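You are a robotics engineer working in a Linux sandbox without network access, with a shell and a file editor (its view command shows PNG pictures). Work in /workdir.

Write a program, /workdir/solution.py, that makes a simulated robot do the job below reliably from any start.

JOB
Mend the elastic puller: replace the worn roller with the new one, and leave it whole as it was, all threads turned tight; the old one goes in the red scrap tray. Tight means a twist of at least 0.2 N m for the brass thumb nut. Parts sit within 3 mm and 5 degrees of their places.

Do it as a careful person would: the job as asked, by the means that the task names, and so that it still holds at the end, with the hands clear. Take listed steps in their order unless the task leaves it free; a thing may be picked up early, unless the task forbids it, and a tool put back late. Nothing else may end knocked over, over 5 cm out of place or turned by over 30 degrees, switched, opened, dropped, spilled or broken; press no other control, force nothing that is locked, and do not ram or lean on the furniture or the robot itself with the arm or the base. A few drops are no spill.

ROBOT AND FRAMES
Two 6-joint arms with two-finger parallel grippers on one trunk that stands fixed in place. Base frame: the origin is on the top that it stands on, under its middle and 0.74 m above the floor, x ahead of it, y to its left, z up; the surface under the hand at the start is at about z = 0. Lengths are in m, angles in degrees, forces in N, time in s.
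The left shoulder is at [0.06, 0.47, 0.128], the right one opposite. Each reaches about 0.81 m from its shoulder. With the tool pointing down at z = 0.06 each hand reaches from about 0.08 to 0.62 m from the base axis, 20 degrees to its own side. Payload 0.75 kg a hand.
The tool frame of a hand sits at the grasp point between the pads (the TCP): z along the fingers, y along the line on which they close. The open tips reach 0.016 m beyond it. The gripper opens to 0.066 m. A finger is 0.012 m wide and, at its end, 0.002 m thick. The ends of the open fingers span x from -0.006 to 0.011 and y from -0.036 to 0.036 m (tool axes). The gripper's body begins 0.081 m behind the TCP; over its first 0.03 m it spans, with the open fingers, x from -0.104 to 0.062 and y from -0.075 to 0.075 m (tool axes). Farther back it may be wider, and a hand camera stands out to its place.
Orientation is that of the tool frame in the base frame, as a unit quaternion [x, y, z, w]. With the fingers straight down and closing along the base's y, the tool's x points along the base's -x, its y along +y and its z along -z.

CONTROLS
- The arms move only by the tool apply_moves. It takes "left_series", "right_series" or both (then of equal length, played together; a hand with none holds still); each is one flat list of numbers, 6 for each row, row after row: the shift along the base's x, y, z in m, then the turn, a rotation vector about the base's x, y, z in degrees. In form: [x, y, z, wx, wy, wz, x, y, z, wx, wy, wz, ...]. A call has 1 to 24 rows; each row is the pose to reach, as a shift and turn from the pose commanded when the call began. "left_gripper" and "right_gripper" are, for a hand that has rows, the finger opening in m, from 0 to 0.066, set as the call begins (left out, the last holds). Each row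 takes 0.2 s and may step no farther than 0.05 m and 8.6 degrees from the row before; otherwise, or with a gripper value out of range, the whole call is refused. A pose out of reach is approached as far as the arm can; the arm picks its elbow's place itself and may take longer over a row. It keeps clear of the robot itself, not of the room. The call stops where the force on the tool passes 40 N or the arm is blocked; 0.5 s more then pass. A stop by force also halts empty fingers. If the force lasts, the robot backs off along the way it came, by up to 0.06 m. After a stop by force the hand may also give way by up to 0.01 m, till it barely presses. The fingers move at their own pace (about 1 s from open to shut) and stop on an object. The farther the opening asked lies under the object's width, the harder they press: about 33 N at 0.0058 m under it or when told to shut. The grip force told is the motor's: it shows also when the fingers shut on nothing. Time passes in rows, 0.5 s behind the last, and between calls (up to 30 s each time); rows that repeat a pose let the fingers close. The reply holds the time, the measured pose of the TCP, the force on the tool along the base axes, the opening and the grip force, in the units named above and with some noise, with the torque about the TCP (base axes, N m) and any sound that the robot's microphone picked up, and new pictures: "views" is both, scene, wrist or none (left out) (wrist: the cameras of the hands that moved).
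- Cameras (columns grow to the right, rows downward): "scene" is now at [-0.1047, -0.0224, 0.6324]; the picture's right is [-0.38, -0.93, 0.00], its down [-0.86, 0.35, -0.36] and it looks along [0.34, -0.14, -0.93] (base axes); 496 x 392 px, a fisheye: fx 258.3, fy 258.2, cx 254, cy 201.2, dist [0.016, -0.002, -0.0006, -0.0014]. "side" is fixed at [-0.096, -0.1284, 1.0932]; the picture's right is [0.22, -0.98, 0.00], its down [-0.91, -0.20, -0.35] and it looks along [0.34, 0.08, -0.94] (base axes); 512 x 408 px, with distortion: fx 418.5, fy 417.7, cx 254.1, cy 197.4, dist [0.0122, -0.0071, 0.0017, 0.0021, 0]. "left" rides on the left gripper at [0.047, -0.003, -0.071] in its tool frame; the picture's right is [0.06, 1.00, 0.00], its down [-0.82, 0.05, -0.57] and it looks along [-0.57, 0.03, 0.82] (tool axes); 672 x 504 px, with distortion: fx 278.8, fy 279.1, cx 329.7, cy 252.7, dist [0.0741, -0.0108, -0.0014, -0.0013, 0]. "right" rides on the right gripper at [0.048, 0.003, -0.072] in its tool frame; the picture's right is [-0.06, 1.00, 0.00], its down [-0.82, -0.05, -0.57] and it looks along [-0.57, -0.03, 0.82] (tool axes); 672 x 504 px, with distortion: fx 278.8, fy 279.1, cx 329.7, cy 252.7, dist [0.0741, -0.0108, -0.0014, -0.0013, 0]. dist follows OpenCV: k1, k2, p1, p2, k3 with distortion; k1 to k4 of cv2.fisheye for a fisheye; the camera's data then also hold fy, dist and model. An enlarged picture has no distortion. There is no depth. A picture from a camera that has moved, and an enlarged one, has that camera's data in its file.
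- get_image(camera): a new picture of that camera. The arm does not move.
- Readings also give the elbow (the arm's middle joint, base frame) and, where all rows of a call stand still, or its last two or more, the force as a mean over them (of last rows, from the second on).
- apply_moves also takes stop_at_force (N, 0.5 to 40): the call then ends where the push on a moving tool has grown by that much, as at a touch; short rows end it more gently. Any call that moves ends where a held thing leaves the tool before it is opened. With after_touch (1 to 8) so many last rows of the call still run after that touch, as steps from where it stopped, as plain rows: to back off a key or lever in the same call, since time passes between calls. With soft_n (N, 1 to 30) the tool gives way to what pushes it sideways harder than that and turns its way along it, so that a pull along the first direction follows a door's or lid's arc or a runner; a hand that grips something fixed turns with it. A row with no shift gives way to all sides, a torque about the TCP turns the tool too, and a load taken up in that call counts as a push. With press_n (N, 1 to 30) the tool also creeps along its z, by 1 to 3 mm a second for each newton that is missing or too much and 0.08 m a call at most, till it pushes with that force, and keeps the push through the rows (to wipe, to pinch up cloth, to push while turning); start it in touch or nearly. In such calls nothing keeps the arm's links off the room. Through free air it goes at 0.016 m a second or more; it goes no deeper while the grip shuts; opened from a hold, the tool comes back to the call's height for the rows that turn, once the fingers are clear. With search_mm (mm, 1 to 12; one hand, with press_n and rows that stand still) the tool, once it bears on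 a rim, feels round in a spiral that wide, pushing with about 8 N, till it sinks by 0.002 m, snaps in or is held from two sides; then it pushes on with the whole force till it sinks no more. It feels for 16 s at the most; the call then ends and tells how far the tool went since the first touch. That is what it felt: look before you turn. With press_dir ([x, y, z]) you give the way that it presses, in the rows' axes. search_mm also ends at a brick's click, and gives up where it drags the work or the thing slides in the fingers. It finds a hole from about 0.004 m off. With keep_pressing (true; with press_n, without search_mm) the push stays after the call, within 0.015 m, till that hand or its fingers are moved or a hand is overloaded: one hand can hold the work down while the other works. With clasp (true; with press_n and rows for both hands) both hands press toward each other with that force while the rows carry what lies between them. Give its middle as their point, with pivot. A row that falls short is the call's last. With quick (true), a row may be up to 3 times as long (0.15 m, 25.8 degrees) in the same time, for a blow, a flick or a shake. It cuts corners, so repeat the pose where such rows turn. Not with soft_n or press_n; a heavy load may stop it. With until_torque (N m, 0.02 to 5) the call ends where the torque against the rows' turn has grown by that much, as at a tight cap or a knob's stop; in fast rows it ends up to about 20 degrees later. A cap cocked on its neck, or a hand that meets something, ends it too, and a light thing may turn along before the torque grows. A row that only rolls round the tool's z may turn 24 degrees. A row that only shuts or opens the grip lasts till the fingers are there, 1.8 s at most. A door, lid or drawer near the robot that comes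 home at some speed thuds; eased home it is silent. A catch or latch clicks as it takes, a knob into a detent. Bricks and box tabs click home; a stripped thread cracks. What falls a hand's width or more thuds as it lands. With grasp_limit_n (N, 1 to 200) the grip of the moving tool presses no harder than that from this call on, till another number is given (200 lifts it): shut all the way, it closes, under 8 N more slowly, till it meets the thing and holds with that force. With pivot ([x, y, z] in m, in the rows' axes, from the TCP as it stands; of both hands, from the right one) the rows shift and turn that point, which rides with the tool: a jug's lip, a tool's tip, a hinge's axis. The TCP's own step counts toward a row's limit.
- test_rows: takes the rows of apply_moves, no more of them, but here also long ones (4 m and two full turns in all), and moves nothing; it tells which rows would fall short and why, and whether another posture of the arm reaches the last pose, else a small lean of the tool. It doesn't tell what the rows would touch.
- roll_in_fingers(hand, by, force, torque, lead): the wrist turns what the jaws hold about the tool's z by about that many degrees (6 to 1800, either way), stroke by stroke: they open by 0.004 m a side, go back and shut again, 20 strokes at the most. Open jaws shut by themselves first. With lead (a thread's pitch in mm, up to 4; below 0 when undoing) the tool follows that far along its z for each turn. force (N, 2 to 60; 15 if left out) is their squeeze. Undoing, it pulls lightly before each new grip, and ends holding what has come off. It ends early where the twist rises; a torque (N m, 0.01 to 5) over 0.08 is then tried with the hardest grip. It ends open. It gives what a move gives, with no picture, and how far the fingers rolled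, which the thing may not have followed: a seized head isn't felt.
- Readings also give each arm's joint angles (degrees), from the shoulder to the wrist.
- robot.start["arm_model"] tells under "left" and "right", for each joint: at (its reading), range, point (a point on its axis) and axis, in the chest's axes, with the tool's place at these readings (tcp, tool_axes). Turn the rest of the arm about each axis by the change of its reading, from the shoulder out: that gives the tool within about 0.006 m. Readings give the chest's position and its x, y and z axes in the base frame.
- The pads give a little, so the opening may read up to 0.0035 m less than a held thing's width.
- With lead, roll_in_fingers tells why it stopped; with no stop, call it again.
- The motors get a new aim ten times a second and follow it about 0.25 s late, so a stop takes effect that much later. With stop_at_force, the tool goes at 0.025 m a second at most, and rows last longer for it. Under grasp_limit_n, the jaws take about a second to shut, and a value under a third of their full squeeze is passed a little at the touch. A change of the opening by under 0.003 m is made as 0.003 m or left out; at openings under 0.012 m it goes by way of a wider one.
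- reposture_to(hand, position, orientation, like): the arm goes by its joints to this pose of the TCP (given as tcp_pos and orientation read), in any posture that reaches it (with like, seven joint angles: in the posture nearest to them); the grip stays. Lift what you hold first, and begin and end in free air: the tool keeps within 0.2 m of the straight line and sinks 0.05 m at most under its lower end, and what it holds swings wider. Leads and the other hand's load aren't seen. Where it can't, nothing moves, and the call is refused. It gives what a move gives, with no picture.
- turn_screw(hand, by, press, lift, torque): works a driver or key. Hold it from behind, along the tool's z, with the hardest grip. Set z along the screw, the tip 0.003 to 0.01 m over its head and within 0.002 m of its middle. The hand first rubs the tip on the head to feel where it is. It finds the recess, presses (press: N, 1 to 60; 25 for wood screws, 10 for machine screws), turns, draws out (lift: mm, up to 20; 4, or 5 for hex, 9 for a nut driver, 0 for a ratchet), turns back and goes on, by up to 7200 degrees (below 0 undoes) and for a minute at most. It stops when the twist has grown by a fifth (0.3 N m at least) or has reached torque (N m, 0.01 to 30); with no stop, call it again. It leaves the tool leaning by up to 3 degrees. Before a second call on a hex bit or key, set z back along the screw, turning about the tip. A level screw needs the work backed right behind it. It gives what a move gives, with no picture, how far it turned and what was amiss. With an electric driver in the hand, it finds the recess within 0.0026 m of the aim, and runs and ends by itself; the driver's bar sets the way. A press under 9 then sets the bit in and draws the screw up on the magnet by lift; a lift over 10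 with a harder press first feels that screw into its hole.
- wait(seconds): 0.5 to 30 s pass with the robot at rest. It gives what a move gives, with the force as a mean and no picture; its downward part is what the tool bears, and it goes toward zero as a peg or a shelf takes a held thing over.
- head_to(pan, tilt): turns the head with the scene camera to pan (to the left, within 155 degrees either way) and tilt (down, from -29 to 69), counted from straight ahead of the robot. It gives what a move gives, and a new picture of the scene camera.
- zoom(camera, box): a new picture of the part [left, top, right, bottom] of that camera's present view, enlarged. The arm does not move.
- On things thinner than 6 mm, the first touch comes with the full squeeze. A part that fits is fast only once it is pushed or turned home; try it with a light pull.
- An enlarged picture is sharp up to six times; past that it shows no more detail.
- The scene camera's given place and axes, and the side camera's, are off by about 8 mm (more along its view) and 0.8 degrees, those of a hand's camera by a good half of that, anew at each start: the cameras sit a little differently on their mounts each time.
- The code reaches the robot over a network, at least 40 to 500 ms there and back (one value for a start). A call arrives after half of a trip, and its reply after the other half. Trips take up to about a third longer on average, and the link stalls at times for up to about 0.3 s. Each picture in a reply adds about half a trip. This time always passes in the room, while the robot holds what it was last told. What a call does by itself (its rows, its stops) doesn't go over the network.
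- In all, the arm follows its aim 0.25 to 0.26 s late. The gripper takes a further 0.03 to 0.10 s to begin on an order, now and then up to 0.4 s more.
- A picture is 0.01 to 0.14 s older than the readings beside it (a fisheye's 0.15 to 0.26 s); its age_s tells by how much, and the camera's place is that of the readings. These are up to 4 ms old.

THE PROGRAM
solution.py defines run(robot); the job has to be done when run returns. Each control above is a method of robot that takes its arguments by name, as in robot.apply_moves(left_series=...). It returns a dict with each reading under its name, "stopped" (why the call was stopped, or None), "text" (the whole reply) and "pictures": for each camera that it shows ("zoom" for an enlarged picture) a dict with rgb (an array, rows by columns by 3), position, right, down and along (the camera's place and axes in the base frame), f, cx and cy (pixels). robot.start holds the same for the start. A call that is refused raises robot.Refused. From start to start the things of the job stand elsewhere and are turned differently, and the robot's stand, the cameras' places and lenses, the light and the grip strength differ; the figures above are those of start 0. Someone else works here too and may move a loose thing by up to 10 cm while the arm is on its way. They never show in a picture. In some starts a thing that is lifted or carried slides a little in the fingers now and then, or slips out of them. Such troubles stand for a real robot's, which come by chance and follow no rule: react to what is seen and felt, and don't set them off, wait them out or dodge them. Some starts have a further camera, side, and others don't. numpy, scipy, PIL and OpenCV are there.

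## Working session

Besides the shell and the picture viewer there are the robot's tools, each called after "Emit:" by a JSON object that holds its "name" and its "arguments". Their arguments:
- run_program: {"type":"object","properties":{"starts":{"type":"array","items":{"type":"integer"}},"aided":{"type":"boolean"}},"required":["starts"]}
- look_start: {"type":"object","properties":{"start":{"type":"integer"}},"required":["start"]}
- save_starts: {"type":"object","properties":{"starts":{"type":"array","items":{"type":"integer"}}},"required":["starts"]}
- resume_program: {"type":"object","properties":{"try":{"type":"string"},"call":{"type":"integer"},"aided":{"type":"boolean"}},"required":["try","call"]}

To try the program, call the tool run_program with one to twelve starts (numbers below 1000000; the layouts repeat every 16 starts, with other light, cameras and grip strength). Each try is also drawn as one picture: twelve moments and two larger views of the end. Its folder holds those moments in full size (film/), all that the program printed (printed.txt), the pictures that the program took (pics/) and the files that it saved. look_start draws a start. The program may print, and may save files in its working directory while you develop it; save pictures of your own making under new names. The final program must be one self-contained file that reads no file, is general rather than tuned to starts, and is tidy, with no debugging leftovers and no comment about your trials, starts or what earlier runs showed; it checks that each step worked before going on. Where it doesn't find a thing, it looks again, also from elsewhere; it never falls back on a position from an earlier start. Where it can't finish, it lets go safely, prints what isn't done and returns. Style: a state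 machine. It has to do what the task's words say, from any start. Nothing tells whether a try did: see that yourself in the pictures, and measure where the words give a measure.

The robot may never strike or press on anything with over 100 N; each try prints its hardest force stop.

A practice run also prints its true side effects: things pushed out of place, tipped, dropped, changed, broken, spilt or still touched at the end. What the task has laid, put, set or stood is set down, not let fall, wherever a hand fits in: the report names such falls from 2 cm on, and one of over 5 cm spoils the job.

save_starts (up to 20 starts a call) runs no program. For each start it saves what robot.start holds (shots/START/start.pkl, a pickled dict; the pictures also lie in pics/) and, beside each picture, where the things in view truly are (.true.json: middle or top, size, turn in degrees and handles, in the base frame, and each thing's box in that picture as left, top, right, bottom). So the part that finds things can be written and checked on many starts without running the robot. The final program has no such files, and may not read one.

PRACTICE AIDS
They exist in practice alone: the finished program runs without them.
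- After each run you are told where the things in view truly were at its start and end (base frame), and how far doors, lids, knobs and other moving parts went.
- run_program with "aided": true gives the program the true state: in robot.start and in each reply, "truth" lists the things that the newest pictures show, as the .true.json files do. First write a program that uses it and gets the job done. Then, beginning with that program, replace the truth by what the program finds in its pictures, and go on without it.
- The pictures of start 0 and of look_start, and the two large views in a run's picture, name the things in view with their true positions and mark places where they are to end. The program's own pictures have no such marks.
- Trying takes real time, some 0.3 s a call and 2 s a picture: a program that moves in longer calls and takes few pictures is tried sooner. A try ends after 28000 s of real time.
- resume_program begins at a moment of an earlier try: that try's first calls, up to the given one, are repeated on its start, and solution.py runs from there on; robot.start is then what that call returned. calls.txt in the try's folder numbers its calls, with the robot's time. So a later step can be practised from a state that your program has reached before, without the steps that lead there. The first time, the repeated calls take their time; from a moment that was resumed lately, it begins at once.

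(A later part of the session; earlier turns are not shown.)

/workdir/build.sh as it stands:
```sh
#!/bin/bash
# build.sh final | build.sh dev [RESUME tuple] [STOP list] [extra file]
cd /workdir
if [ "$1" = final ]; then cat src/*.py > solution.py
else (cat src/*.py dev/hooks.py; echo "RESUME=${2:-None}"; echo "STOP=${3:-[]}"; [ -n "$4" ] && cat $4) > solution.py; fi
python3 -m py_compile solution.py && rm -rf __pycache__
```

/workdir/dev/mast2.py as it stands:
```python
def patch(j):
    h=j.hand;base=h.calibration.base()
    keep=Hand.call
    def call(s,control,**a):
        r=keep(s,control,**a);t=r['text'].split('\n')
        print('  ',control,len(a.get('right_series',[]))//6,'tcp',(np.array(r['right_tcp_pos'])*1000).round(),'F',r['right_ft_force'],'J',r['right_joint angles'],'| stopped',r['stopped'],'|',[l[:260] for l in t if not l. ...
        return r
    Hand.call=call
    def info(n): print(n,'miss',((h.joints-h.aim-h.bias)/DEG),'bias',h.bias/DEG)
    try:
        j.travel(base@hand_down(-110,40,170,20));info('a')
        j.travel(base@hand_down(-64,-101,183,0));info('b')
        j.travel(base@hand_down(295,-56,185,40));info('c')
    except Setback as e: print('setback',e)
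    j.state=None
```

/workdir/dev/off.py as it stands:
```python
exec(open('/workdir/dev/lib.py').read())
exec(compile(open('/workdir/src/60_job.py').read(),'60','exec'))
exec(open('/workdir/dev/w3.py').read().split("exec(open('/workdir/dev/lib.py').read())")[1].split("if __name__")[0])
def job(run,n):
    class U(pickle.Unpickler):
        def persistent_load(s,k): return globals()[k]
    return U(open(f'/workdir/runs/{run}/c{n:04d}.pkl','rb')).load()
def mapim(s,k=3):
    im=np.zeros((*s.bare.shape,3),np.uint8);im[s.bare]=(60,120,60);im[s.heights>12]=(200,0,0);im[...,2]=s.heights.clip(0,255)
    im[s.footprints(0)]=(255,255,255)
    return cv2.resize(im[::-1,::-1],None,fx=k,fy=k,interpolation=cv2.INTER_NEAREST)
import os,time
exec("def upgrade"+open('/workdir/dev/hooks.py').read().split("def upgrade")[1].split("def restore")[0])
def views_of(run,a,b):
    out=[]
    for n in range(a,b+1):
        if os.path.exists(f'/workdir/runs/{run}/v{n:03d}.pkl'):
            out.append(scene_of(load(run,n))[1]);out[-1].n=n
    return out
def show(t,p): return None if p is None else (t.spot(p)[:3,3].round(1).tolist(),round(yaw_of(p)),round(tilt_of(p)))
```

```bash
cd /workdir && cat src/50_scene.py; cat dev/hooks.py
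```

```text
# ---------------------------------------------------------------- finding things by their colour

HUES = {"red": (5, 24, 0.35, 9), "orange": (-45, 18, 0.45, 9), "brown": (-35, 25, 0.2, -0.3),
        "yellow": (-82, 18, 0.4, 9), "blue": (140, 35, 0.3, 9)}
BENCH_TO_GREY = np.array([0.10, 0.125, 0.0])


def bench_tint(views):
    """The commonest greenish tint in the part of these views that the fingers leave free."""
    samples = np.vstack([view.tints[:view.height // 3:3, ::3].reshape(-1, 3) for view in views])
    green = (-samples[:, :2].mean(1)).clip(0.01, 0.15)
    counts, reds, blues = np.histogram2d(*samples[:, :2].T, 120, [(-0.6, 0.6)] * 2, weights=green ** 2)
    red, blue = np.unravel_index(cv2.GaussianBlur(counts, (0, 0), 1.5).argmax(), counts.shape)
    return np.median(samples[norm(samples[:, :2] - [reds[red], blues[blue]], axis=1) < 0.04], axis=0)


def coloured(tint, colour):
    """Which of these tints, taken relative to the bench's, are of a colour."""
    if colour == "bench":
        return (tint[..., :2].mean(-1) < 0.04) & (np.abs(tint[..., 0] - tint[..., 1]) < 0.16) & (tint[..., 2] > -1.3)
    red, blue, light = np.moveaxis(tint - BENCH_TO_GREY, -1, 0)
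    strength = np.hypot(red, blue)
    if colour == "white":
        return (strength < 0.1) & (light > -0.4)
    if colour == "black":
        return (strength < 0.16) & (red + blue > -0.12) & (light < -0.3)
    hue, leeway, least, lightest = HUES[colour]
    return (np.abs(wrap(np.arctan2(blue, red) / DEG - hue)) < leeway) & (strength > least) & (light < lightest)


def level_grid(xs, ys, z, cell):
    """Points of a level grid; its rows run along x and its columns along y."""
    x, y = np.meshgrid(np.arange(*xs, cell), np.arange(*ys, cell), indexing="ij")
    return np.dstack([x, y, 0 * x + z]).astype(float)


def within(points, half):
    """Which points lie over a disc or, where `half` has two sizes, over a rectangle."""
    if half[0] == half[1]:
        return norm(points[..., :2], axis=-1) <= half[0]
    return (np.abs(points[..., :2]) <= half).all(-1)


def footprint(half, yaw, cell, size):
    span = (-size * cell, size * cell + 0.1)
    return within(level_grid(span, span, 0, cell) @ rot(UP * yaw * DEG), half).astype(np.float32)


def stripes(mask, cell):
    """What of a mask belongs to stripes and fields that are longer than any round part."""
    lines = (footprint(np.array([cell / 2, 38]), yaw, cell, 13).astype(np.uint8) for yaw in range(0, 180, 10))
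    return np.max([cv2.morphologyEx(mask.astype(np.uint8), cv2.MORPH_OPEN, line) for line in lines], 0)


def likely_places(mask, cell, half, count):
    """Where a mask fills a footprint and not its surroundings: a list of (merit, row, column, yaw)."""
    half, merits = np.array(half, float), []
    size, yaws = int((norm(half) + 19) / cell), [0] if half[0] == half[1] else range(-90, 90, 6)
    for yaw in yaws:
        inner = footprint(half, yaw, cell, size)
        outer = footprint(half + 13, yaw, cell, size) - footprint(half + 5, yaw, cell, size)
        kernel = inner / inner.sum() - 0.6 * outer / outer.sum()
        merits.append(cv2.filter2D(mask.astype(np.float32), -1, kernel, borderType=cv2.BORDER_CONSTANT))
    best, turn, places = np.max(merits, 0), np.argmax(merits, 0), []
    for _ in range(count):
        _, merit, _, (column, row) = cv2.minMaxLoc(best)
        places.append((merit, row, column, yaws[turn[row, column]]))
        cv2.circle(best, (column, row), int(half.max() / cell) + 2, -1, -1)
    return places


def puller_guesses(view, puller):
    """Poses in the base frame where a view from the head shows something like the puller, the likeliest first."""
    grid = level_grid((60, 600), (-500, 300), 113, 3)
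    pixels = view.project(carry(inv(view.told), grid.reshape(-1, 3))).reshape(*grid.shape[:2], 2)
    colours = view.sample(view.smooth, pixels) + 20
    blue = ((np.log(colours[..., 2] / colours[..., 0]) - 0.3) / 0.5).clip(0, 1) * view.shows(pixels)
    fits = [search(view, puller, [inv(view.told) @ upright(*grid[row, column, :2], 0, yaw + flip)], spread([15, 15, 8], [1, 1, 6]), 6)
            for merit, row, column, yaw in likely_places(blue, 3, (13, 45), 3) if merit > 0.15 for flip in (0, 180)]
    places = [view.told @ fit.seen for fit in sorted(fits, key=lambda fit: -fit.share) if fit.share > 0.5]
    return [upright(*place[:2, 3], 0, yaw_of(place)) for place in places]


# ---------------------------------------------------------------- what is known of the bench

class Scene:
    """The puller, its parts, the tray, and a map of the bench round them.

    Its views are those of the hand's camera, with their `camera` pose in the world and the hand's `covers`.
    """

    CELL, XS, YS = 3.0, (-420, 330), (-450, 360)
    GAP = 28.0

    def __init__(self):
        self.frame, self.parts, self.built = frame_shape(), make_parts(), {}
        self.tray = Thing("scrap tray", tray_shape(), "red", (54.7, 45), 30, 180)
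        self.grid = level_grid(self.XS, self.YS, 0, self.CELL)
        self.bare, self.heights = np.zeros(self.grid.shape[:2], bool), np.zeros(self.grid.shape[:2])
        self.robot, self.tint = None, None

    def puller(self, but=None):
        """The frame with the parts that are on it."""
        fitted = tuple(part.fitted and part is not but for part in self.parts)
        if fitted not in self.built:
            shape = self.frame
            for part in (part for part, on in zip(self.parts, fitted) if on):
                shape = shape.plus(part.shape, part.home[:3, 3])
            self.built[fitted] = shape
        return self.built[fitted]

    def loose(self, but=None):
        """The things that lie about at known places."""
        things = [self.tray] + [part for part in self.parts if not part.fitted]
        return [thing for thing in things if thing.pose is not None and thing is not but]

    def covers(self, view, but):
        world = inv(view.camera)
        others = [(thing.shape, world @ thing.pose, 0.0) for thing in self.loose(but)]
        return view.covers + [(self.puller(but), world, 0.0)] + others

    def hides(self, eye, points, but):
        hidden = self.puller().hides(eye, points, -0.5)
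        for thing in self.loose(but):
            hidden |= thing.shape.hides(carry(inv(thing.pose), eye), carry(inv(thing.pose), points), -0.5)
        return hidden

    def over_tray(self, points, margin=0.0):
        return self.tray.pose is not None and within(carry(inv(self.tray.pose), points), self.tray.half - margin)

    def in_tray(self, place, margin=0.0):
        return self.over_tray(place[:3, 3], margin)

    def suits(self, thing, tint, points):
        """Which of these tints, seen at these points, suit a thing. In the tray, brass mirrors the red and looks orange."""
        return coloured(tint, thing.colour) | (coloured(tint, "orange") & (thing.colour == "yellow" and self.over_tray(points)))

    def footprints(self, margin, but=None):
        taken = within(self.grid + [9, 0, 0], np.array([43, 94]) + margin)
        for thing in self.loose(but):
            taken |= within(carry(inv(thing.spot(thing.pose)), self.grid), thing.half + margin)
        return taken

    def tints_at(self, view, z, covers=None):
        """A view's tints, relative to the bench's, laid out on the map at height z; and where they count."""
        small = self.grid[::2, ::2].reshape(-1, 3) + UP * z
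        ahead = carry(inv(view.camera), small)
        open_ = view.shows(view.project(ahead)) & (ahead[:, 2] > 0.55 * norm(ahead, axis=1))
        open_[open_] = ~covered(ahead[open_], covers or view.covers + [(self.puller(), inv(view.camera), 1.0)])
        open_ = open_.reshape(self.grid[::2, ::2].shape[:2]).repeat(2, 0).repeat(2, 1)
        pixels = view.project(carry(inv(view.camera), self.grid.reshape(-1, 3) + UP * z))
        return view.sample(view.tints, pixels.reshape(*open_.shape, 2)) - self.tint, open_

    def chart(self, views):
        """Maps where the bench is bare. Tape counts as bare."""
        self.tint = bench_tint(views) if self.tint is None else self.tint
        self.bare[:] = False
        for view in views:
            tint, open_ = self.tints_at(view, 0)
            flat = (open_ & (coloured(tint, "bench") | coloured(tint, "yellow"))).astype(np.uint8)
            flat = cv2.morphologyEx(cv2.medianBlur(flat, 3), cv2.MORPH_CLOSE, np.ones((3, 3)))
            self.bare |= cv2.morphologyEx(flat, cv2.MORPH_OPEN, np.ones((5, 5))) > 0
        _, labels, sizes, _ = cv2.connectedComponentsWithStats((self.bare | self.footprints(10)).astype(np.uint8))
        self.bare &= sizes[labels, cv2.CC_STAT_AREA] > 1000

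    def raise_heights(self):
        """What is neither bare nor known is taken to rise steeply from its rim, as a leaning leaflet does."""
        strange = ~(self.bare | self.footprints(14))
        depth = cv2.distanceTransform(strange.astype(np.uint8), cv2.DIST_L2, 3) * self.CELL
        self.heights = (2.0 * depth).clip(0, 270)

    def cell_of(self, points):
        index = ((points[..., :2] - [self.XS[0], self.YS[0]]) / self.CELL).round().astype(int)
        return tuple(np.moveaxis(index.clip(0, np.array(self.bare.shape) - 1), -1, 0))

    def gap(self, points, but):
        """How near these points come to a known thing."""
        gaps = [self.puller(but).distance(points).min(), self.robot.distance(points).min()]
        return min(gaps + [thing.shape.distance(carry(inv(thing.pose), points)).min() for thing in self.loose(but)])

    def clearance(self, points, but):
        """How near these points come to anything but the bench."""
        heights = self.heights[self.cell_of(points)]
        return min(self.gap(points, but), np.where(heights > 12, 0.45 * (points[:, 2] - heights), 99).min())

    def colour_share(self, thing, place, views):
        """How much of what these views would show of a thing at a place has its colour."""
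        points, right, total = carry(place, thing.core), 0, 0
        for view in views:
            ahead = carry(inv(view.camera), points)
            pixels = view.project(ahead)
            open_ = view.shows(pixels) & (ahead[:, 2] > 25) & ~covered(ahead, self.covers(view, thing))
            right += (self.suits(thing, view.sample(view.tints, pixels[None])[0] - self.tint, points) & open_).sum()
            total += open_.sum()
        return right / max(total, 5)

    def borne_out(self, thing, view, fit):
        """Whether a fit has enough edges. Brass mirrors what is round it, so fewer will do where its colour is right."""
        if fit.sound or thing.colour != "yellow" or fit.share < 0.45:
            return fit.sound
        return self.colour_share(thing, view.camera @ fit.seen, [view]) > 0.8

    def locate(self, thing, view, guess, shift, radius):
        """Fits a thing near a guessed pose, whose height and tilt it keeps; gives its pose in the world and the fit."""
        spin = {0: 0, 90: 45, 180: 6}[thing.period] if tilt_of(guess) < 20 else 0
        axes = np.kron(np.eye(2), guess[:3, :3])
        prior = axes.T @ spread((shift, shift, 0.7), (0.7, 0.7, 6)) @ axes
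        guesses = spun(inv(view.camera) @ guess, range(-spin, spin + 1, 6))
        fit = search(view.by_redness() if thing is self.tray else view, thing.shape, guesses, prior, radius, self.covers(view, thing))
        seen = view.camera @ fit.seen
        turn = rot(UP * rotvec(seen[:3, :3] @ guess[:3, :3].T)[2])
        return pose((*seen[:2, 3], guess[2, 3]), turn @ guess[:3, :3]), fit

    def any_way(self, part, view, spot, step, radius):
        """Fits a part that lies about a spot in an unknown attitude; gives a pose and a fit for each tilt."""
        world, covers = inv(view.camera), self.covers(view, part)
        fits = [search(view, part.shape, [world @ part.stood(attitude, spot) for attitude in group], spread(6, 8), radius, covers, 2)
                for group in part.attitudes(step)]
        return [(view.camera @ fit.seen, fit) for fit in fits]

    def examine(self, part, views):
        """The pose near a part's last one, in any attitude, that suits two close views best; None if none suits both."""
        found, last = [], part.spot(part.pose)
        for first, second in (views, views[::-1]):
            near = [spot for _, spot in self.patches(part, first) if 5 < norm((spot - last)[:3, 3]) < 35]
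            for place, fit in (option for spot in [last] + near[:1] for option in self.any_way(part, first, spot, 15, 35)):
                if self.borne_out(part, first, fit):
                    there = search(second, part.shape, [inv(second.camera) @ place], 0.1 * fit.info + spread(6, 8), 8,
                                   self.covers(second, part), 2)
                    place = second.camera @ there.seen
                    back = Fit(first, part.shape, inv(first.camera) @ place, spread(0.2, 0.2), self.covers(first, part), (2.5, 1.5))
                    if self.borne_out(part, second, there) and self.borne_out(part, first, back) and self.stands_free(part, place):
                        found.append((there.count * there.share + back.count * back.share, place))
        return self.settled(part, max(found, key=lambda entry: entry[0])[1]) if found else None

    def settled(self, part, place):
        """A part that is nearly flat is taken to be flat, and one near the bench or the tray's floor to lie on it."""
        spot = part.spot(place)
        level = TRAY_FLOOR if self.in_tray(spot) else 0.0
        spot = at_height(spot, level) if abs(spot[2, 3] - level) < 3 else spot
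        if part.two_faced and tilt_of(place) > 90:
            place = place @ tipped(180)
        flat = abs(wrap(tilt_of(place), 180)) < 5
        return part.stood(tipped(180 * round(tilt_of(place) / 180)) if flat else pose(turn=(inv(spot) @ place)[:3, :3]), spot)

    def stands_free(self, thing, place):
        """Whether a thing could be at this place: in no part, and with bench or known things round it."""
        middle = carry(place, [UP * thing.height / 2])
        for other in self.parts if thing is not self.tray else []:
            there = other.home if other.fitted else other.pose
            if other is not thing and there is not None and other.shape.distance(carry(inv(there), middle))[0] < 3:
                return False
        local = carry(inv(thing.spot(place)), self.grid)
        rim = within(local, thing.half + 24) & ~within(local, thing.half + 12)
        return (self.bare | self.footprints(6, thing))[rim].mean() > 0.4

    def patches(self, thing, view):
        """Where a view shows a thing's colour and size on the bench, in the tray or on the puller: a list of (merit, spot)."""
        found = []
        for level in (0,) if thing is self.tray else (0, PLATE_TOP, 105):
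            tint, open_ = self.tints_at(view, level + thing.height * (0.6 if thing is self.tray else 0.9))
            open_ &= level == 0 or within(self.grid + [9, 0, 0], np.array([43, 75]) + thing.half[1])
            mask = self.suits(thing, tint, self.grid) & open_
            if thing.period != 180:
                mask = mask - 0.7 * stripes(mask, self.CELL)
            for merit, row, column, yaw in likely_places(mask, self.CELL, thing.half, 4):
                spot = upright(*self.grid[row, column, :2], level, yaw)
                if merit > 0.25:
                    found.append((merit, raised(spot, TRAY_FLOOR) if self.in_tray(spot) else spot))
        return found

    def sightings(self, thing, view):
        """Poses in which a view seems to show a thing: a list of (merit, pose)."""
        found = []
        for merit, spot in self.patches(thing, view):
            if thing is self.tray:
                options = [self.locate(thing, view, guess, 8, 10) for guess in spun(spot, (0, 90))]
            else:
                options = self.any_way(thing, view, spot, 30, 10)
            found += [((fit.share + fit.all_round) * fit.count ** 0.25 * merit ** 0.5, place) for place, fit in options
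                      if fit.share > 0.55 and fit.count > 30 and self.stands_free(thing, place)]
        return found

    def candidates(self, thing, views):
        """Distinct poses in which a thing may lie, the likeliest first. All views that show a pose have a say on it."""
        places = []
        for merit, place in sorted((entry for view in views for entry in self.sightings(thing, view)), key=lambda entry: -entry[0]):
            if all(norm((thing.spot(place) - thing.spot(other))[:2, 3]) > 25 for _, other in places):
                places.append((merit * self.colour_share(thing, place, views) ** 0.5, place))
        return [place for merit, place in sorted(places, key=lambda entry: -entry[0]) if merit > 1]

    def is_still_there(self, thing, views):
        fits = (self.locate(thing, view, thing.pose, 1, 2) for view in views)
        return any(fit.share > 0.7 and fit.count > 30 and norm((place - thing.pose)[:3, 3]) < 3 for place, fit in fits)

    def find(self, things, views):
        """Maps the bench and looks for those of the things that are not where they were; gives those that no view shows."""
        lost = [thing for thing in things if thing.pose is None or not thing.sure or not self.is_still_there(thing, views)]
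        for thing in lost:
            thing.pose, thing.sure = None, False
        self.chart(views)
        for thing in lost:
            thing.pose, *thing.other_poses = self.candidates(thing, views)[:4] or [None]
        self.raise_heights()
        self.tell_apart([thing for thing in lost if thing.pose is not None])
        return [thing for thing in lost if thing.pose is None]

    @staticmethod
    def tell_apart(things):
        """Of two things or two ends that look alike, each is taken to be the one that has moved least."""
        def way(thing, other):
            return norm((thing.left_at - other.pose)[:3, 3])

        for a, b in combinations(things, 2):
            if a.colour == b.colour and way(a, b) + way(b, a) < way(a, a) + way(b, b):
                a.pose, b.pose = b.pose, a.pose
        for thing in things:
            if thing.period == 180 and abs(wrap(yaw_of(thing.pose) - yaw_of(thing.left_at))) > 90:
                thing.pose = thing.pose @ upright(0, 0, 0, 180)

    def lift_of(self, part, view):
        """How high over its place a view shows a part on its pin; None if it does not show it there."""
        turns = range(-45, 45, 15) if part.period == 90 else [0]
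        lifts = np.arange(0, part.pin_top - part.home[2, 3] + 2, 4)
        guesses = [inv(view.camera) @ part.home @ upright(0, 0, lift, turn) for lift in lifts for turn in turns]
        prior = spread((0.6, 0.6, 30), (0.7, 0.7, 40 if part.period == 90 else 3))
        fit = search(view, part.shape, guesses, prior, 3, self.covers(view, part), 5)
        place = inv(part.home) @ view.camera @ fit.seen
        return place[2, 3] if fit.share > 0.6 and norm(place[:2, 3]) < 2.5 and place[2, 3] > -2 else None

    def is_clear(self, view, part, place):
        """Whether a view shows bare bench round a place; the map takes note of what is not."""
        tint, open_ = self.tints_at(view, 0, [(shape, where, 4.0) for shape, where, _ in self.covers(view, part)])
        spot = open_ & within(carry(inv(part.spot(place)), self.grid), part.half + 16)
        taken = (spot & ~coloured(tint, "bench") & ~coloured(tint, "yellow")).astype(np.uint8)
        taken = cv2.morphologyEx(taken, cv2.MORPH_OPEN, np.ones((3, 3))) > 0
        self.bare &= ~taken
        return not taken.any()

    def tray_spots(self):
        shifts = sorted(((x, y) for x in (0, -12, 12, -24, 24) for y in (0, -12, 12)), key=norm)
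        return [self.tray.pose @ pose((x, y, TRAY_FLOOR)) for x, y in shifts]

    def parking_spots(self, part):
        """Spots at which a part would stand free on the bench, the nearest to the puller first."""
        taken = (~self.bare | self.footprints(0, part)).astype(np.float32)
        size, places = int((norm(part.half) + 1.5 * self.GAP) / self.CELL), []
        for yaw in (0, 90) if part.period == 180 else (0,):
            kernel = footprint(part.half + self.GAP, yaw, self.CELL, size)
            free = cv2.filter2D(taken, -1, kernel, borderType=cv2.BORDER_REPLICATE) < 3
            places += [(x, y, yaw) for x, y, _ in self.grid[::4, ::4][free[::4, ::4]]]
        places.sort(key=lambda place: np.hypot(*place[:2]) + 1.5 * max(place[0] + 20, 0) + 1.5 * max(place[1] - 40, 0))
        return [upright(x, y, 0, yaw) for x, y, yaw in places]




# ======== dev hooks
import pickle,os,sys,traceback,time
np.set_printoptions(linewidth=220,precision=2,suppress=True)
class Counted:
    def __init__(s,r,n=0): s._r=r;s.n=n;s.start=r.start;s.Refused=r.Refused
    def __getattr__(s,k):
        f=getattr(s._r,k)
        def g(**a):
            s.n+=1;r=f(**a)
            ex=[l for l in r['text'].split('\n') if l.startswith(('heard','stop'))]
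            if ex or r['stopped']: print('  !call',s.n,k,ex,r['stopped'])
            return r
        return g
def wrap_method(cls,name,after):
    f=getattr(cls,name)
    def g(s,*a,**k):
        r=f(s,*a,**k);after(s,r,*a,**k);return r
    g.__name__=name;setattr(cls,name,g)
DEV={}
def F(h): return 'F%s T%.2f w%.1f g%.0f'%(np.array(h.reply['right_ft_force']),h.reply['right_torque'][2],h.width,h.reply['right_finger_force'])
def _look(j,v,*a,**k):
    h=j.hand;n=j.robot.n;c=h.calibration
    cv2.imwrite(f'v{n:03d}.png',v.rgb[:,:,::-1])
    pickle.dump(dict(lens=dict(f=v.focal[0],fy=v.focal[1],cx=v.centre[0],cy=v.centre[1],dist=v.dist),tool=h.tool,seat=c.seat(),width=h.width,base=c.base(),seen=v.fit.seen,hold=j.hold,grasped=j.grasped,part=j.part and j.part.name,fitted=[p.fitted for p in j.scene.parts],poses=[p.pose for p in j.scene.parts+[j.scene.tray]],tint=j.scene.tint),open(f'v{n:03d}.pkl','wb'))
    print('  look',n,'%.2f n%d'%(v.fit.share,v.fit.count),'res',(inv(v.fit.seen)@inv(c.seat())-h.tool)[:3,3],'at',h.tool[:3,3],'yaw %.0f'%yaw_of(h.tool))
wrap_method(Job,'look',_look)
FITS=[];_search=search
def search(*a,**k):
    f=_search(*a,**k);FITS.append(f);del FITS[:-3];return f
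def _held(j,v,*a):
    slid=j.grasped is j.hold;f=FITS[-1 if slid else -2]
    print('  held %.2f'%f.share,j.hold[:3,3],'vs grasp',motion_to(j.grasped,j.hold)/[1,1,1,DEG,DEG,DEG],'w%.1f'%j.hand.width,'n %d/%d lean %.1f'%(FITS[-2].count,FITS[-1].count,180-tilt_of(j.hold)),'\n  * SLID' if slid else '')
wrap_method(Job,'look_at_held',_held)
wrap_method(Scene,'lift_of',lambda s,r,p,v: print('  lift',p.name,r))
wrap_method(Job,'slide',lambda j,r,g,*a: print('  slide',r,'miss',(j.hand.tool-g)[:3,3],F(j.hand)))
wrap_method(Job,'dip',lambda j,r,d: print('  dip %.1f'%d,(j.hand.tool@j.hold)[:3,3],F(j.hand)))
wrap_method(Job,'line_up',lambda j,r,*a: print('  lined',(j.hand.tool@j.hold)[:3,3],'tilt %.1f'%tilt_of(j.hand.tool@j.hold),F(j.hand)))
wrap_method(Job,'close_on',lambda j,r,*a: print('  grip',j.hand.tool[:3,3],F(j.hand)))
wrap_method(Job,'comes_along',lambda j,r,*a: print('  along',r,j.hand.tool[:3,3],F(j.hand)))
wrap_method(Job,'survey',lambda j,r: print('  found',[(t.name,t.spot(t.pose)[:3,3].round(),round(yaw_of(t.pose)),'tilt %.0f'%tilt_of(t.pose),t.sure,len(t.other_poses)) for t in j.scene.loose()]))
wrap_method(Scene,'examine',lambda s,r,p,v: print('  * examined' if r is None or tilt_of(r)>1 else '  examined',p.name,r is not None and (p.spot(r)[:3,3],'tilt %.0f yaw %.0f'%(tilt_of(r),yaw_of(r)))))
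wrap_method(Job,'calibrate',lambda j,r: print('  cal',j.hand.calibration.errors/Calibration.UNITS,j.hand.bias/DEG,j.hand.band/DEG))
wrap_method(Job,'turn_home',lambda j,r,d: print('  turn_home %.2f drag %.2f j6 %.0f'%(r,np.median(d),j.hand.joints[5]/DEG),j.hand.tool[:3,3],F(j.hand)))
wrap_method(Hand,'shake',lambda h,r,wiggle=0: print('  shake %.1f'%(wiggle/DEG),h.tool[:3,3],F(h)))
wrap_method(Hand,'drive',lambda h,r,*a,**k: abs(h.push)>7 and print('  push',h.tool[:3,3],F(h)))
_locate=Scene.locate
def locate(s,thing,view,guess,shift,radius,**k):
    p,f=_locate(s,thing,view,guess,shift,radius,**k)
    if shift==5: print('  locate',thing.name,'%.2f n%d'%(f.share,f.count),p[:3,3],'d',(p-guess)[:3,3],'yaw %.1f'%yaw_of(p))
    return p,f
Scene.locate=locate
_go=Hand.go
def go(h,goal,*a,**k):
    n=h.robot.n;r=_go(h,goal,*a,**k)
    if not r or h.robot.n-n>10: print('  go',r,h.robot.n-n,(h.tool-goal)[:3,3])
    return r
Hand.go=go
def checkpoint(j):
    r=j.robot;st=j.state;j.robot=j.hand.robot=None;j.state=st.__name__;rep=j.hand.reply;j.hand.reply=None;b=j.scene.built;j.scene.built={}
    class P(pickle.Pickler):
        def persistent_id(s,o): return o.__name__ if isinstance(o,type) and globals().get(o.__name__) is o and o.__module__==Job.__module__ else None
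        def reducer_override(s,o):
            if type(o).__module__==Job.__module__ and not isinstance(o,type) and hasattr(o,'__dict__') and not callable(o): return (object.__new__,(type(o),),o.__dict__)
            return NotImplemented
    with open(f'c{r.n:04d}.pkl','wb') as f: P(f).dump(j)
    j.robot=j.hand.robot=r;j.state=st;j.hand.reply=rep;j.scene.built=b
def upgrade(j):
    new=Scene()
    for t,u in zip(j.scene.parts+[j.scene.tray],new.parts+[new.tray]):
        if not hasattr(t,'sure'): t.sure=t.pose is not None and t is not j.scene.tray;t.other_poses=[]
        for k,v in u.__dict__.items():
            if k in ('shape','corners','core','grasp') or k not in t.__dict__: setattr(t,k,v)
    j.scene.frame=new.frame
    for k,v in dict(drags=0,towed=np.zeros(3)).items(): j.__dict__.setdefault(k,v)
def restore(robot,run,n):
    class U(pickle.Unpickler):
        def persistent_load(s,k): return globals()[k]
    j=U(open(f'/workdir/runs/{run}/c{n:04d}.pkl','rb')).load()
    upgrade(j)
    j.robot=j.hand.robot=Counted(robot,n);j.state=getattr(j,j.state);j.hand.reply=robot.start
    return j
def run(robot):
    out=sys.stdout;sys.stdout=open('log.txt','w',buffering=1)
    try:
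        mine=RESUME if not isinstance(RESUME,list) else next(r for r in RESUME if r[0].split('_')[1]==os.getcwd().split('_')[-1])
        j=restore(robot,*mine) if mine else Job(Counted(robot))
        if 'patch' in globals(): patch(j)
        t=time.time()
        while j.state:
            checkpoint(j);print('==',j.robot.n,j.state.__name__,j.part and j.part.name,'t=%.0f real %.0f'%(j.hand.reply['clock'],time.time()-t))
            if j.state.__name__ in STOP: break
            j.step()
        print('== END',j.robot.n,'setbacks',j.setbacks)
    except Exception: traceback.print_exc(file=sys.stdout);print('CRASH',traceback.format_exc()[-300:],file=out)
    finally: sys.stdout=out
```

```bash
cd /workdir && ./build.sh dev "('042_start212',18)" "[]" dev/mast2.py && tail -5 solution.py && cat dev/exams.py && ls runs | tail -5
```

```text
        j.travel(base@hand_down(-110,40,170,20));info('a')
        j.travel(base@hand_down(-64,-101,183,0));info('b')
        j.travel(base@hand_down(295,-56,185,40));info('c')
    except Setback as e: print('setback',e)
    j.state=None
exec(open('/workdir/dev/off.py').read())
def exams(pattern):
    out=[]
    for f in sorted(glob.glob(f'/workdir/runs/{pattern}/log.txt')):
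        run=f.split('/')[-2];cur=None
        for l in open(f):
            if l.startswith('=='):
                if cur and len(cur['looks'])>=2 and 'ok' in cur: out.append(cur)
                cur=dict(run=run,n=int(l.split()[1]),looks=[]) if ' examine ' in l and 'END' not in l else None
            elif cur is not None:
                if l.startswith('  look'): cur['looks'].append(int(l.split()[1]))
                if 'examined' in l: cur['ok']='False' not in l;cur['line']=l.strip()
    return out
def cut(v,at,r=45,size=140,label=''):
    c=carry(inv(v.camera),[at]);px=v.project(c)[0].astype(int);r=int(np.clip(r*v.focal[0]/c[0,2],20,200))
    im=cv2.getRectSubPix(v.rgb[:,:,::-1].copy(),(2*r,2*r),(float(px[0]),float(px[1])))
    return cv2.putText(cv2.resize(im,(size,size),interpolation=cv2.INTER_AREA),label,(2,12),0,.4,(0,255,255),1)
def tile(ims,k):
    ims=ims+[ims[0]*0]*(-len(ims)%k)
    cv2.imwrite('/tmp/m.png',np.vstack([np.hstack(ims[i:i+k]) for i in range(0,len(ims),k)]))
047_start321
047_start322
047_start323
048_start212
049_start212
```

Emit:
{"name": "resume_program", "arguments": {"try": "042_start212", "call": 18}}

```text
start 212: the program ran to its end; ended at 45 s after 2 calls; force stops 0; side effects: none; picture: runs/051_start212/film.png
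truly, at the start (base frame, m): new roller middle [0.21, -0.113, 0.013], turned 128.0 degrees; side flange middle [0.345, -0.11, 0.098], turned -90.0 degrees; bearing bridge middle [0.345, -0.11, 0.111], turned -90.0 degrees; brass thumb nut middle [0.345, -0.056, 0.125], turned -90.0 degrees; brass thumb nut middle [0.345, -0.164, 0.125], turned -90.0 degrees; hand wheel middle [0.345, -0.11, 0.128], turned -90.0 degrees; worn roller middle [0.345, -0.11, 0.079], turned -90.0 degrees; red scrap tray top [0.421, -0.199, 0.004], turned -91.0 degrees; cartridge heater middle [0.358, 0.425, 0.03], turned -90.0 degrees; cartridge heater middle [0.322, 0.425, 0.03], turned -90.0 degrees; cartridge heater middle [0.286, 0.425, 0.03], turned -90.0 degrees; scrap tray middle [0.421, -0.199, 0.015], turned -91.0 degrees; cup die leaflet middle [0.604, 0.285, 0.133], turned -90.0 degrees; elastic puller leaflet middle [0.589, -0.249, 0.133], turned -92.0 degrees; ceramic spacer middle [0.335, 0.16, 0.014], turned -90.0 degrees; ceramic spacer middle [0.28, 0.16, 0.014], turned -90.0 degrees
truly, at the end (base frame, m): new roller middle [0.21, -0.113, 0.013], turned 128.0 degrees; side flange middle [0.345, -0.11, 0.098], turned -90.0 degrees; bearing bridge middle [0.345, -0.11, 0.111], turned -90.0 degrees; brass thumb nut middle [0.345, -0.056, 0.125], turned -90.0 degrees; brass thumb nut middle [0.345, -0.164, 0.125], turned -90.0 degrees; hand wheel middle [0.345, -0.11, 0.128], turned -90.0 degrees; cartridge heater middle [0.358, 0.425, 0.03], turned -90.0 degrees; cartridge heater middle [0.322, 0.425, 0.03], turned -90.0 degrees; cartridge heater middle [0.286, 0.425, 0.03], turned -90.0 degrees; steel thumb nut middle [0.28, 0.1, 0.012], turned -90.0 degrees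; cup die leaflet middle [0.604, 0.285, 0.133], turned -90.0 degrees; ceramic spacer middle [0.28, 0.16, 0.014], turned -90.0 degrees; steel thumb nut middle [0.335, 0.1, 0.012], turned -90.0 degrees; ceramic spacer middle [0.335, 0.16, 0.014], turned -90.0 degrees; insulating plate middle [0.41, 0.125, 0.011], turned -90.0 degrees
```

```bash
cd /workdir && cat runs/051_start212/log.txt; cat runs/049_start212/log.txt | cut -c1-420; cat dev/off.py; ls runs | grep 050
```

```text
   apply_moves 16 tcp [ 68. -29. 178.] F [0.3, -11.3, -3.8] J [89.3, 17.7, 0.0, 75.8, -0.7, 88.4, -7.0] | stopped None | ["right joints allow a turn about the tool's z of: [180.0, -160.0]"]
   apply_moves 8 tcp [ 44. -21. 179.] F [0.3, -11.7, -4.5] J [92.3, 19.3, 0.0, 73.2, -0.7, 89.1, 3.3] | stopped None | ["right hand out of reach, approached as far as the arm can: row 2 (row 2: the arm would meet the robot's body; short by 0.02 m and 6.0 degrees)", "right joints allow a turn about the tool's z of: [170.0, -50.0]"]
setback a move ended early: the arm fell short
== END 20 setbacks 0
   apply_moves 16 tcp [ 68. -29. 178.] F [0.3, -11.3, -3.8] J [89.3, 17.7, 0.0, 75.8, -0.7, 88.4, -7.0] | stopped None | ["right joints allow a turn about the tool's z of: [180.0, -160.0]"]
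   apply_moves 8 tcp [ 44. -21. 178.] F [0.4, -11.7, -4.5] J [92.3, 19.3, 0.0, 73.3, -0.7, 89.0, 3.3] | stopped None | ["right hand out of reach, approached as far as the arm can: row 2 (row 2: the arm would meet the robot's body; short by 0.02 m and 6.0 degrees)", "right joints allow a turn about the tool's z of: [170.0, -50.0]"]
   apply_moves 16 tcp [ 44. -20. 178.] F [2.4, -11.0, -4.0] J [92.3, 19.3, 0.0, 73.2, -0.7, 89.0, 3.3] | stopped None | ["right hand out of reach, approached as far as the arm can: row 1 (row 1: the arm would meet the robot's body; short by 0.023 m and 6.0 degrees)", "right joints allow a turn about the tool's z of: [170.0, -50.0]"]
a miss [-0.01 -0.01  0.03  0.   -0.01 -0.07] bias [-16.2  -21.43  36.41   0.18 -13.18 -85.88]
   apply_moves 18 tcp [ -40. -150.  226.] F [-1.3, 8.1, 2.8] J [107.7, -4.5, 0.0, 95.7, -0.3, 88.9, 89.2] | stopped None | ["right joints allow a turn about the tool's z of: [80.0, -260.0]"]
   apply_moves 11 tcp [ -67. -123.  206.] F [3.6, -6.8, -3.6] J [110.2, 2.3, 0.0, 91.4, -0.1, 86.7, 111.0] | stopped None | ["right joints allow a turn about the tool's z of: [60.0, -70.0]"]
b miss [ 0.   -0.01  0.    0.    0.01  0.  ] bias [-14.74 -25.63  37.42   0.92 -10.87 -84.36]
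   apply_moves 20 tcp [295.   2. 156.] F [-7.8, -16.0, -5.6] J [64.2, 39.8, 0.0, 43.6, -1.9, 99.2, 31.9] | stopped None | ["right joints allow a turn about the tool's z of: [140.0, -200.0]"]
   apply_moves 8 tcp [349.  10. 136.] F [-3.4, -5.0, -0.2] J [59.7, 57.3, 0.0, 14.3, -2.2, 111.0, 21.6] | stopped None | ['right hand out of reach, approached as far as the arm can: row 2 (row 2: the arm is stretched; short by 0.012 m and 1.0 degrees)', "right joints allow a turn about the tool's z of: [150.0, -190.0]"]
c miss [-0.    0.26 -0.39 -0.01  0.14  0.  ] bias [-15.62   6.2  -10.44  -0.38   6.26 -84.07]
== END 25 setbacks 0
exec(open('/workdir/dev/lib.py').read())
exec(compile(open('/workdir/src/60_job.py').read(),'60','exec'))
exec(open('/workdir/dev/w3.py').read().split("exec(open('/workdir/dev/lib.py').read())")[1].split("if __name__")[0])
def job(run,n):
    class U(pickle.Unpickler):
        def persistent_load(s,k): return globals()[k]
    return U(open(f'/workdir/runs/{run}/c{n:04d}.pkl','rb')).load()
def mapim(s,k=3):
    im=np.zeros((*s.bare.shape,3),np.uint8);im[s.bare]=(60,120,60);im[s.heights>12]=(200,0,0);im[...,2]=s.heights.clip(0,255)
    im[s.footprints(0)]=(255,255,255)
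    return cv2.resize(im[::-1,::-1],None,fx=k,fy=k,interpolation=cv2.INTER_NEAREST)
import os,time
exec("def upgrade"+open('/workdir/dev/hooks.py').read().split("def upgrade")[1].split("def restore")[0])
def views_of(run,a,b):
    out=[]
    for n in range(a,b+1):
        if os.path.exists(f'/workdir/runs/{run}/v{n:03d}.pkl'):
            out.append(scene_of(load(run,n))[1]);out[-1].n=n
    return out
def show(t,p): return None if p is None else (t.spot(p)[:3,3].round(1).tolist(),round(yaw_of(p)),round(tilt_of(p)))
```

```bash
cd /workdir && cat dev/lib.py | head -60; sed -n 1,60p dev/w3.py; ls runs/047_start318/pics | head -20; cat runs/047_start318/printed.txt | head -40; cat src/30_vision.py
```

```text
import sys,pickle,glob
for f in ['src/10_geometry.py','src/20_models.py','src/30_vision.py','src/40_arm.py','src/50_scene.py','dev/bundle.py','dev/viz.py']:
    exec(compile(open('/workdir/'+f).read(),f,'exec'))
np.set_printoptions(linewidth=200,precision=2,suppress=True)
def load(run,n):
    d=pickle.load(open(f'/workdir/runs/{run}/v{n:03d}.pkl','rb'))
    rgb=cv2.imread(f'/workdir/runs/{run}/v{n:03d}.png')[:,:,::-1].copy()
    d['view']=View(dict(rgb=rgb,position=[0,0,0],right=[1,0,0],down=[0,1,0],along=[0,0,1],**d['lens']));return d
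exec(open('/workdir/dev/lib.py').read())
def scene_of(d):
    s=Scene();s.tint=d['tint']
    for p,f,q in zip(s.parts,d['fitted'],d['poses']): p.fitted=f;p.pose=q
    s.tray.pose=d['poses'][-1]
    v=d['view'];tool=inv(d['seat']);v.camera=d['tool']@d['seat']
    v.fingers=[(finger_bulk(d['width']),tool,1.5)]
    part=next((p for p in s.parts if p.name==d['part']),None)
    v.covers=v.fingers+([] if d['hold'] is None else [(part.shape,tool@d['hold'],2.0)])
    return s,v,part
def crop(v,fit,s=3,pad=25):
    px=fit.outline.pixels;c=(px.min(0)+px.max(0))/2;r=int(max((px.max(0)-px.min(0)).max()/2+pad,40))
    x0=int(np.clip(c[0]-r,0,v.width-2*r if v.width>2*r else 0));y0=int(np.clip(c[1]-r,0,max(v.height-2*r,0)))
    return draw(v,[(px,fit.hits)],(x0,y0,x0+2*r,y0+2*r),240/r)
if __name__=='__main__':
  ims=[]
  for run,n in (('022_start21',413),('022_start22',783),('022_start17',382)):
    s,v,part=scene_of(d:=load(run,n))
    fit=search(v,part.shape,inv(d['seat'])@d['grasped'],spread((1.5,1.5,.5),(.5,.5,3)),8,v.fingers);print(fit.share);ims.append(crop(v,fit))
  for run,n,k in (('022_start23',59,0),('022_start24',851,0),('022_start21',334,7)):
    s,v,part=scene_of(d:=load(run,n));t=(s.parts+[s.tray])[k]
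    p,fit=s.locate(t,v,t.pose,(5,5,.7),15,spin=6);print(fit.share,p[:3,3],t.pose[:3,3]);ims.append(crop(v,fit))
  sheet(ims,3)
000_left.json
000_left.png
000_right.json
000_right.png
000_scene.json
000_scene.png
000_side.json
000_side.png
001_scene.json
001_scene.png
006_right.json
006_right.png
007_right.json
007_right.png
010_right.json
010_right.png
012_right.json
012_right.png
015_right.json
015_right.png
set_down: a move was stopped: stopped in row 8 (right hand): the held thing left the tool; the commanded pose is now the measured one
examine: the left thumb nut is not where it seemed to be
examine: the left thumb nut is not where it seemed to be
examine: the left thumb nut is not where it seemed to be
pick_up: the left thumb nut is not where it was
pick_up: the left thumb nut is not where it was
examine: the left thumb nut is not where it seemed to be
examine: the left thumb nut is not where it seemed to be
pick_up: the left thumb nut is not where it was
examine: the left thumb nut is not where it seemed to be
pick_up: the left thumb nut is not where it was
pick_up: the left thumb nut is not where it was
pick_up: the left thumb nut is not where it was
pick_up: the left thumb nut is not where it was
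pick_up: the left thumb nut is not where it was
examine: the left thumb nut is not where it seemed to be
examine: the left thumb nut is not where it seemed to be
drag: there is no room to get at the left thumb nut
examine: the left thumb nut is not where it seemed to be
recover: reposture_to was refused: -1477.019589427667 is not a number from -1000 to 1000
recover: reposture_to was refused: -1477.4413946607049 is not a number from -1000 to 1000
give_up: reposture_to was refused: -1476.0860102839451 is not a number from -1000 to 1000
Not done: the new roller is not fast in its place; the right thumb nut is not fast in its place; the left thumb nut is not fast in its place; the hand wheel is not fast in its place; the worn roller is not in the scrap tray.
# ---------------------------------------------------------------- pictures

class View:
    """One picture with its lens, and its camera's pose as the robot tells it.

    `tints` holds for each pixel the logarithms of red over green, of blue over green, and of green.
    """

    def __init__(self, picture):
        self.rgb = picture["rgb"]
        self.height, self.width = self.rgb.shape[:2]
        self.focal = np.array([picture["f"], picture.get("fy", picture["f"])], float)
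        self.centre = np.array([picture["cx"], picture["cy"]], float)
        self.fisheye = picture.get("model") == "fisheye"
        self.dist = np.array(picture.get("dist", np.zeros(5)), float)
        axes = np.c_[picture["right"], picture["down"], picture["along"]]
        self.told = pose(np.array(picture["position"]) * 1000, Rotation.from_matrix(axes).as_matrix())
        self.smooth = cv2.GaussianBlur(self.rgb.astype(np.float32), (0, 0), 0.6)
        red, green, blue = np.moveaxis(np.log(cv2.GaussianBlur(self.smooth, (0, 0), 0.8) + 10), 2, 0)
        self.tints = np.dstack([red - green, blue - green, green])
        self.set_tone(np.log(self.smooth + 120))

    def set_tone(self, tone):
        """`tone` is the picture in which edges are sought; `grain` holds the cosine and sine of twice their direction."""
        soft = cv2.GaussianBlur(tone, (0, 0), 1.2)
        gx, gy = (cv2.Sobel(soft, cv2.CV_32F, *order) / 8 for order in ((1, 0), (0, 1)))
        xx, xy, yy = (gx * gx).sum(2), (gx * gy).sum(2), (gy * gy).sum(2)
        power = xx + yy + 1e-9
        clear = ((np.sqrt(power) - 0.008) / 0.035).clip(0, 1) / power
        self.tone, self.grain = tone, [cv2.GaussianBlur(m * clear, (0, 0), 1.2) for m in (xx - yy, 2 * xy)]

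    def by_redness(self):
        """The same view with edges only where the red changes."""
        view = copy(self)
        redness = np.log((self.smooth[..., :1] + 10) / (self.smooth[..., 1:].mean(2, keepdims=True) + 10))
        view.set_tone(0.5 * redness.clip(0.1, 0.55).repeat(3, 2))
        return view

    def project(self, points):
        """Pixels of points that are given in the camera's frame."""
        points = np.atleast_2d(points)
        depth = np.maximum(points[:, 2], 1e-3)
        x, y = points[:, 0] / depth, points[:, 1] / depth
        r2 = x * x + y * y
        if self.fisheye:
            r = np.sqrt(r2) + 1e-12
            angle = np.arctan(r)
            scale = angle * (1 + sum(k * angle ** (2 * i + 2) for i, k in enumerate(self.dist[:4]))) / r
            return np.c_[x * scale, y * scale] * self.focal + self.centre
        k1, k2, p1, p2, k3 = self.dist
        r2 = np.minimum(r2, 4.0)
        scale = 1 + r2 * (k1 + r2 * (k2 + r2 * k3))
        return np.c_[x * scale + 2 * p1 * x * y + p2 * (r2 + 2 * x * x),
                     y * scale + p1 * (r2 + 2 * y * y) + 2 * p2 * x * y] * self.focal + self.centre

    def rays(self, pixels):
        """Lines of sight, in the camera's frame, through these pixels."""
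        pixels = np.asarray(pixels, float).reshape(-1, 1, 2)
        lens = np.array([[self.focal[0], 0, self.centre[0]], [0, self.focal[1], self.centre[1]], [0, 0, 1]])
        undo = cv2.fisheye.undistortPoints if self.fisheye else cv2.undistortPoints
        flat = undo(pixels, lens, self.dist[:4] if self.fisheye else self.dist).reshape(-1, 2)
        return np.c_[flat, np.ones(len(flat))]

    def shows(self, pixels, border=3):
        return ((pixels >= border) & (pixels <= [self.width - 1 - border, self.height - 1 - border])).all(-1)

    @staticmethod
    def sample(image, pixels):
        pixels = pixels.astype(np.float32)
        return cv2.remap(image, pixels[..., 0], pixels[..., 1], cv2.INTER_LINEAR, borderMode=cv2.BORDER_REPLICATE)


def covered(points, covers):
    """Which of these points in the camera's frame lie behind a cover: a shape, its pose in that frame, and a margin."""
    hidden = np.zeros(len(points), bool)
    for shape, where, margin in covers:
        back = inv(where)
        hidden[~hidden] = shape.hides(back[:3, 3], carry(back, points[~hidden]), margin)
    return hidden


class Outline:
    """The edges of a shape that a view should show, with their pixels and normals."""

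    def __init__(self, view, shape, seen, covers=()):
        eye = inv(seen)[:3, 3]
        points, tangents, numbers = shape.outline(eye)
        ahead = carry(seen, points)
        pixels = view.project(ahead)
        along = view.project(carry(seen, points + 0.05 * tangents)) - pixels
        stretch = norm(along, axis=1) + 1e-12
        along /= stretch[:, None]
        keep = view.shows(pixels, 5) & (ahead[:, 2] > 25) & (stretch * ahead[:, 2] > 0.012 * view.focal[0])
        keep[keep] = ~shape.hides(eye, points[keep], -0.15)
        keep[keep] = ~covered(ahead[keep], covers)
        index = np.flatnonzero(keep)
        crowded = np.zeros(len(points), bool)
        if len(index):
            a, b = index[cKDTree(pixels[index]).query_pairs(3.0, output_type="ndarray")].T
            twins = (numbers[a] != numbers[b]) & (np.abs((along[a] * along[b]).sum(1)) > 0.8)
            crowded[a[twins]] = crowded[b[twins]] = True
        self.index, self.numbers, self.crowded = index, numbers[index], crowded[index]
        self.points, self.pixels, self.along = points[index], pixels[index], along[index]
        self.normals = self.along[:, ::-1] * [1, -1]

    def contour(self, view, shape, seen):
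        """Which of the points have the background on one side."""
        back = inv(seen)
        beside = [carry(back, 2000 * view.rays(self.pixels + side * self.normals)) for side in (-2, 2)]
        return ~(shape.hides(back[:3, 3], beside[0], 0) & shape.hides(back[:3, 3], beside[1], 0))

    def match(self, view, reach):
        """For each point: how far along its normal the likeliest edge lies, and how clear it is (0 to 1)."""
        steps = np.arange(-reach - 1.5, reach + 1.51, 0.5)
        spots = self.pixels[:, None] + steps[None, :, None] * self.normals[:, None]
        profile = sum(view.sample(view.tone, spots + side * self.along[:, None]) for side in (-1.2, 0, 1.2)) / 3
        slope = norm(profile[:, 3:] - profile[:, :-3], axis=2)
        where = (steps[3:] + steps[:-3])[1:-1] / 2
        left, middle, right = slope[:, :-2], slope[:, 1:-1], slope[:, 2:]
        merit = np.sqrt(middle) * (middle >= left) * (middle > right) * np.exp(-0.7 * (where / reach) ** 2)
        rows, best = np.arange(len(merit)), merit.argmax(1)
        left, middle, right = left[rows, best], middle[rows, best], right[rows, best]
        offset = where[best] + (0.25 * (left - right) / np.minimum(left - 2 * middle + right, -1e-6)).clip(-0.3, 0.3)
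        return offset, ((middle - 0.025) / 0.05).clip(0, 1) * (merit[rows, best] > 0)


class Fit:
    """Fits a shape's pose in the camera's frame (`seen`) to the edges of a view.

    `share` is the part of the expected edges that was found, `all_round` that part in the direction where it is least,
    and `info` what the picture alone tells of the pose.
    """

    def __init__(self, view, shape, guess, prior, covers=(), reaches=(7, 4, 2.5, 1.5), begin=None):
        self.seen = guess if begin is None else begin
        self.share, self.all_round, self.count, self.info = 0.0, 0.0, 0.0, np.zeros((6, 6))
        self.enough = shape.enough
        for reach in reaches:
            outline = Outline(view, shape, self.seen, covers)
            if len(outline.points) < 12:
                return
            offset, clear = outline.match(view, reach)
            found = outline.pixels + offset[:, None] * outline.normals
            weight = clear * np.where(outline.crowded, 0.15, 1.0) / (0.7 + 0.15 * reach) ** 2
            for scale in (1.0, 0.7, 0.45, 0.3):
                miss = self.miss(view, outline, found, self.seen)
                slopes = np.array([(self.miss(view, outline, found, moved(self.seen, 1e-4 * e)) - miss) / 1e-4
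                                   for e in np.eye(6)]).T
                trust = weight / (1 + (miss / (scale * reach + 0.15)) ** 2) ** 2
                self.info = slopes.T @ (slopes * trust[:, None])
                pull = prior @ motion_to(self.seen, guess) - slopes.T @ (trust * miss)
                self.seen = moved(self.seen, np.linalg.solve(self.info + prior, pull))
        self.outline, self.found = outline, found
        self.hits = clear * (np.abs(self.miss(view, outline, found, self.seen)) < 0.9)
        sure = np.ones(len(clear), bool)
        if shape.plain:
            sure = outline.contour(view, shape, self.seen) | np.isin(outline.numbers, shape.marks)
        self.count, self.share = self.hits.sum(), self.hits[sure].sum() / max(sure.sum(), 12)
        angles = np.arange(0, 180, 30) * DEG
        facing = (outline.normals[sure] @ [np.cos(angles), np.sin(angles)]) ** 6
        self.all_round = (self.hits[sure] @ facing / (facing.sum(0) + 1)).min()

    @property
    def sound(self):
        return self.share > self.enough

    @staticmethod
    def miss(view, outline, found, seen):
        return ((view.project(carry(seen, outline.points)) - found) * outline.normals).sum(1)


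def likely_poses(view, shape, guesses, radius, covers, count):
    """Slides the expected outlines up to `radius` pixels over the view; gives the best pairs of guess and slid pose."""
    maps = [np.pad(grain, radius) for grain in view.grain]
    size, ranked = 2 * radius + 1, []
    for guess in guesses:
        outline = Outline(view, shape, guess, covers)
        if len(outline.points) < 12:
            continue
        score = np.zeros((size, size), np.float32)
        for (u, v), (nx, ny) in zip(outline.pixels.round().astype(int), outline.normals):
            score += (nx * nx - ny * ny) * maps[0][v:v + size, u:u + size] + 2 * nx * ny * maps[1][v:v + size, u:u + size]
        middle = carry(guess, outline.points).mean(0)
        for _ in range(count):
            _, merit, _, (u, v) = cv2.minMaxLoc(score)
            cv2.circle(score, (u, v), 5, -1e6, -1)
            ray = view.rays(view.project(middle) + [u - radius, v - radius])[0]
            ranked.append((merit, guess, pose(turn=rot(np.cross(middle / norm(middle), ray / norm(ray)))) @ guess))
    return [entry[1:] for entry in sorted(ranked, key=lambda entry: -entry[0])[:count]]


def search(view, shape, guesses, prior, radius, covers=(), count=3):
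    """The best fit of a shape that the view shows within `radius` pixels of one of these guesses."""
    pairs = likely_poses(view, shape, guesses, radius, covers, count) or [(guesses[0], None)]
    fits = [Fit(view, shape, guess, prior, covers, (9, 6, 4, 2.5, 1.5), begin) for guess, begin in pairs]
    return max(fits, key=lambda fit: fit.count)


def spun(frame, angles):
    return [frame @ upright(0, 0, 0, angle) for angle in angles]


def strongest_shift(view, shape, guess, reach, step):
    """The pose, shifted by up to `reach` mm along each axis, at which a shape's outline has the most contrast."""
    outline, soft = Outline(view, shape, guess), cv2.GaussianBlur(view.tone.mean(2), (0, 0), 1.5)
    steps = np.arange(-reach, reach + 0.1, step)
    shifts = np.array(np.meshgrid(steps, steps, steps)).reshape(3, -1).T
    points = carry(guess, outline.points) + shifts[:, None]
    pixels = view.project(points.reshape(-1, 3)).reshape(len(shifts), -1, 2)
    contrast = view.sample(soft, pixels + 2.5 * outline.normals) - view.sample(soft, pixels - 2.5 * outline.normals)
    merit = sum(np.abs(contrast[:, outline.numbers == number].mean(1)) for number in set(outline.numbers))
    return pose(shifts[merit.argmax()]) @ guess
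```

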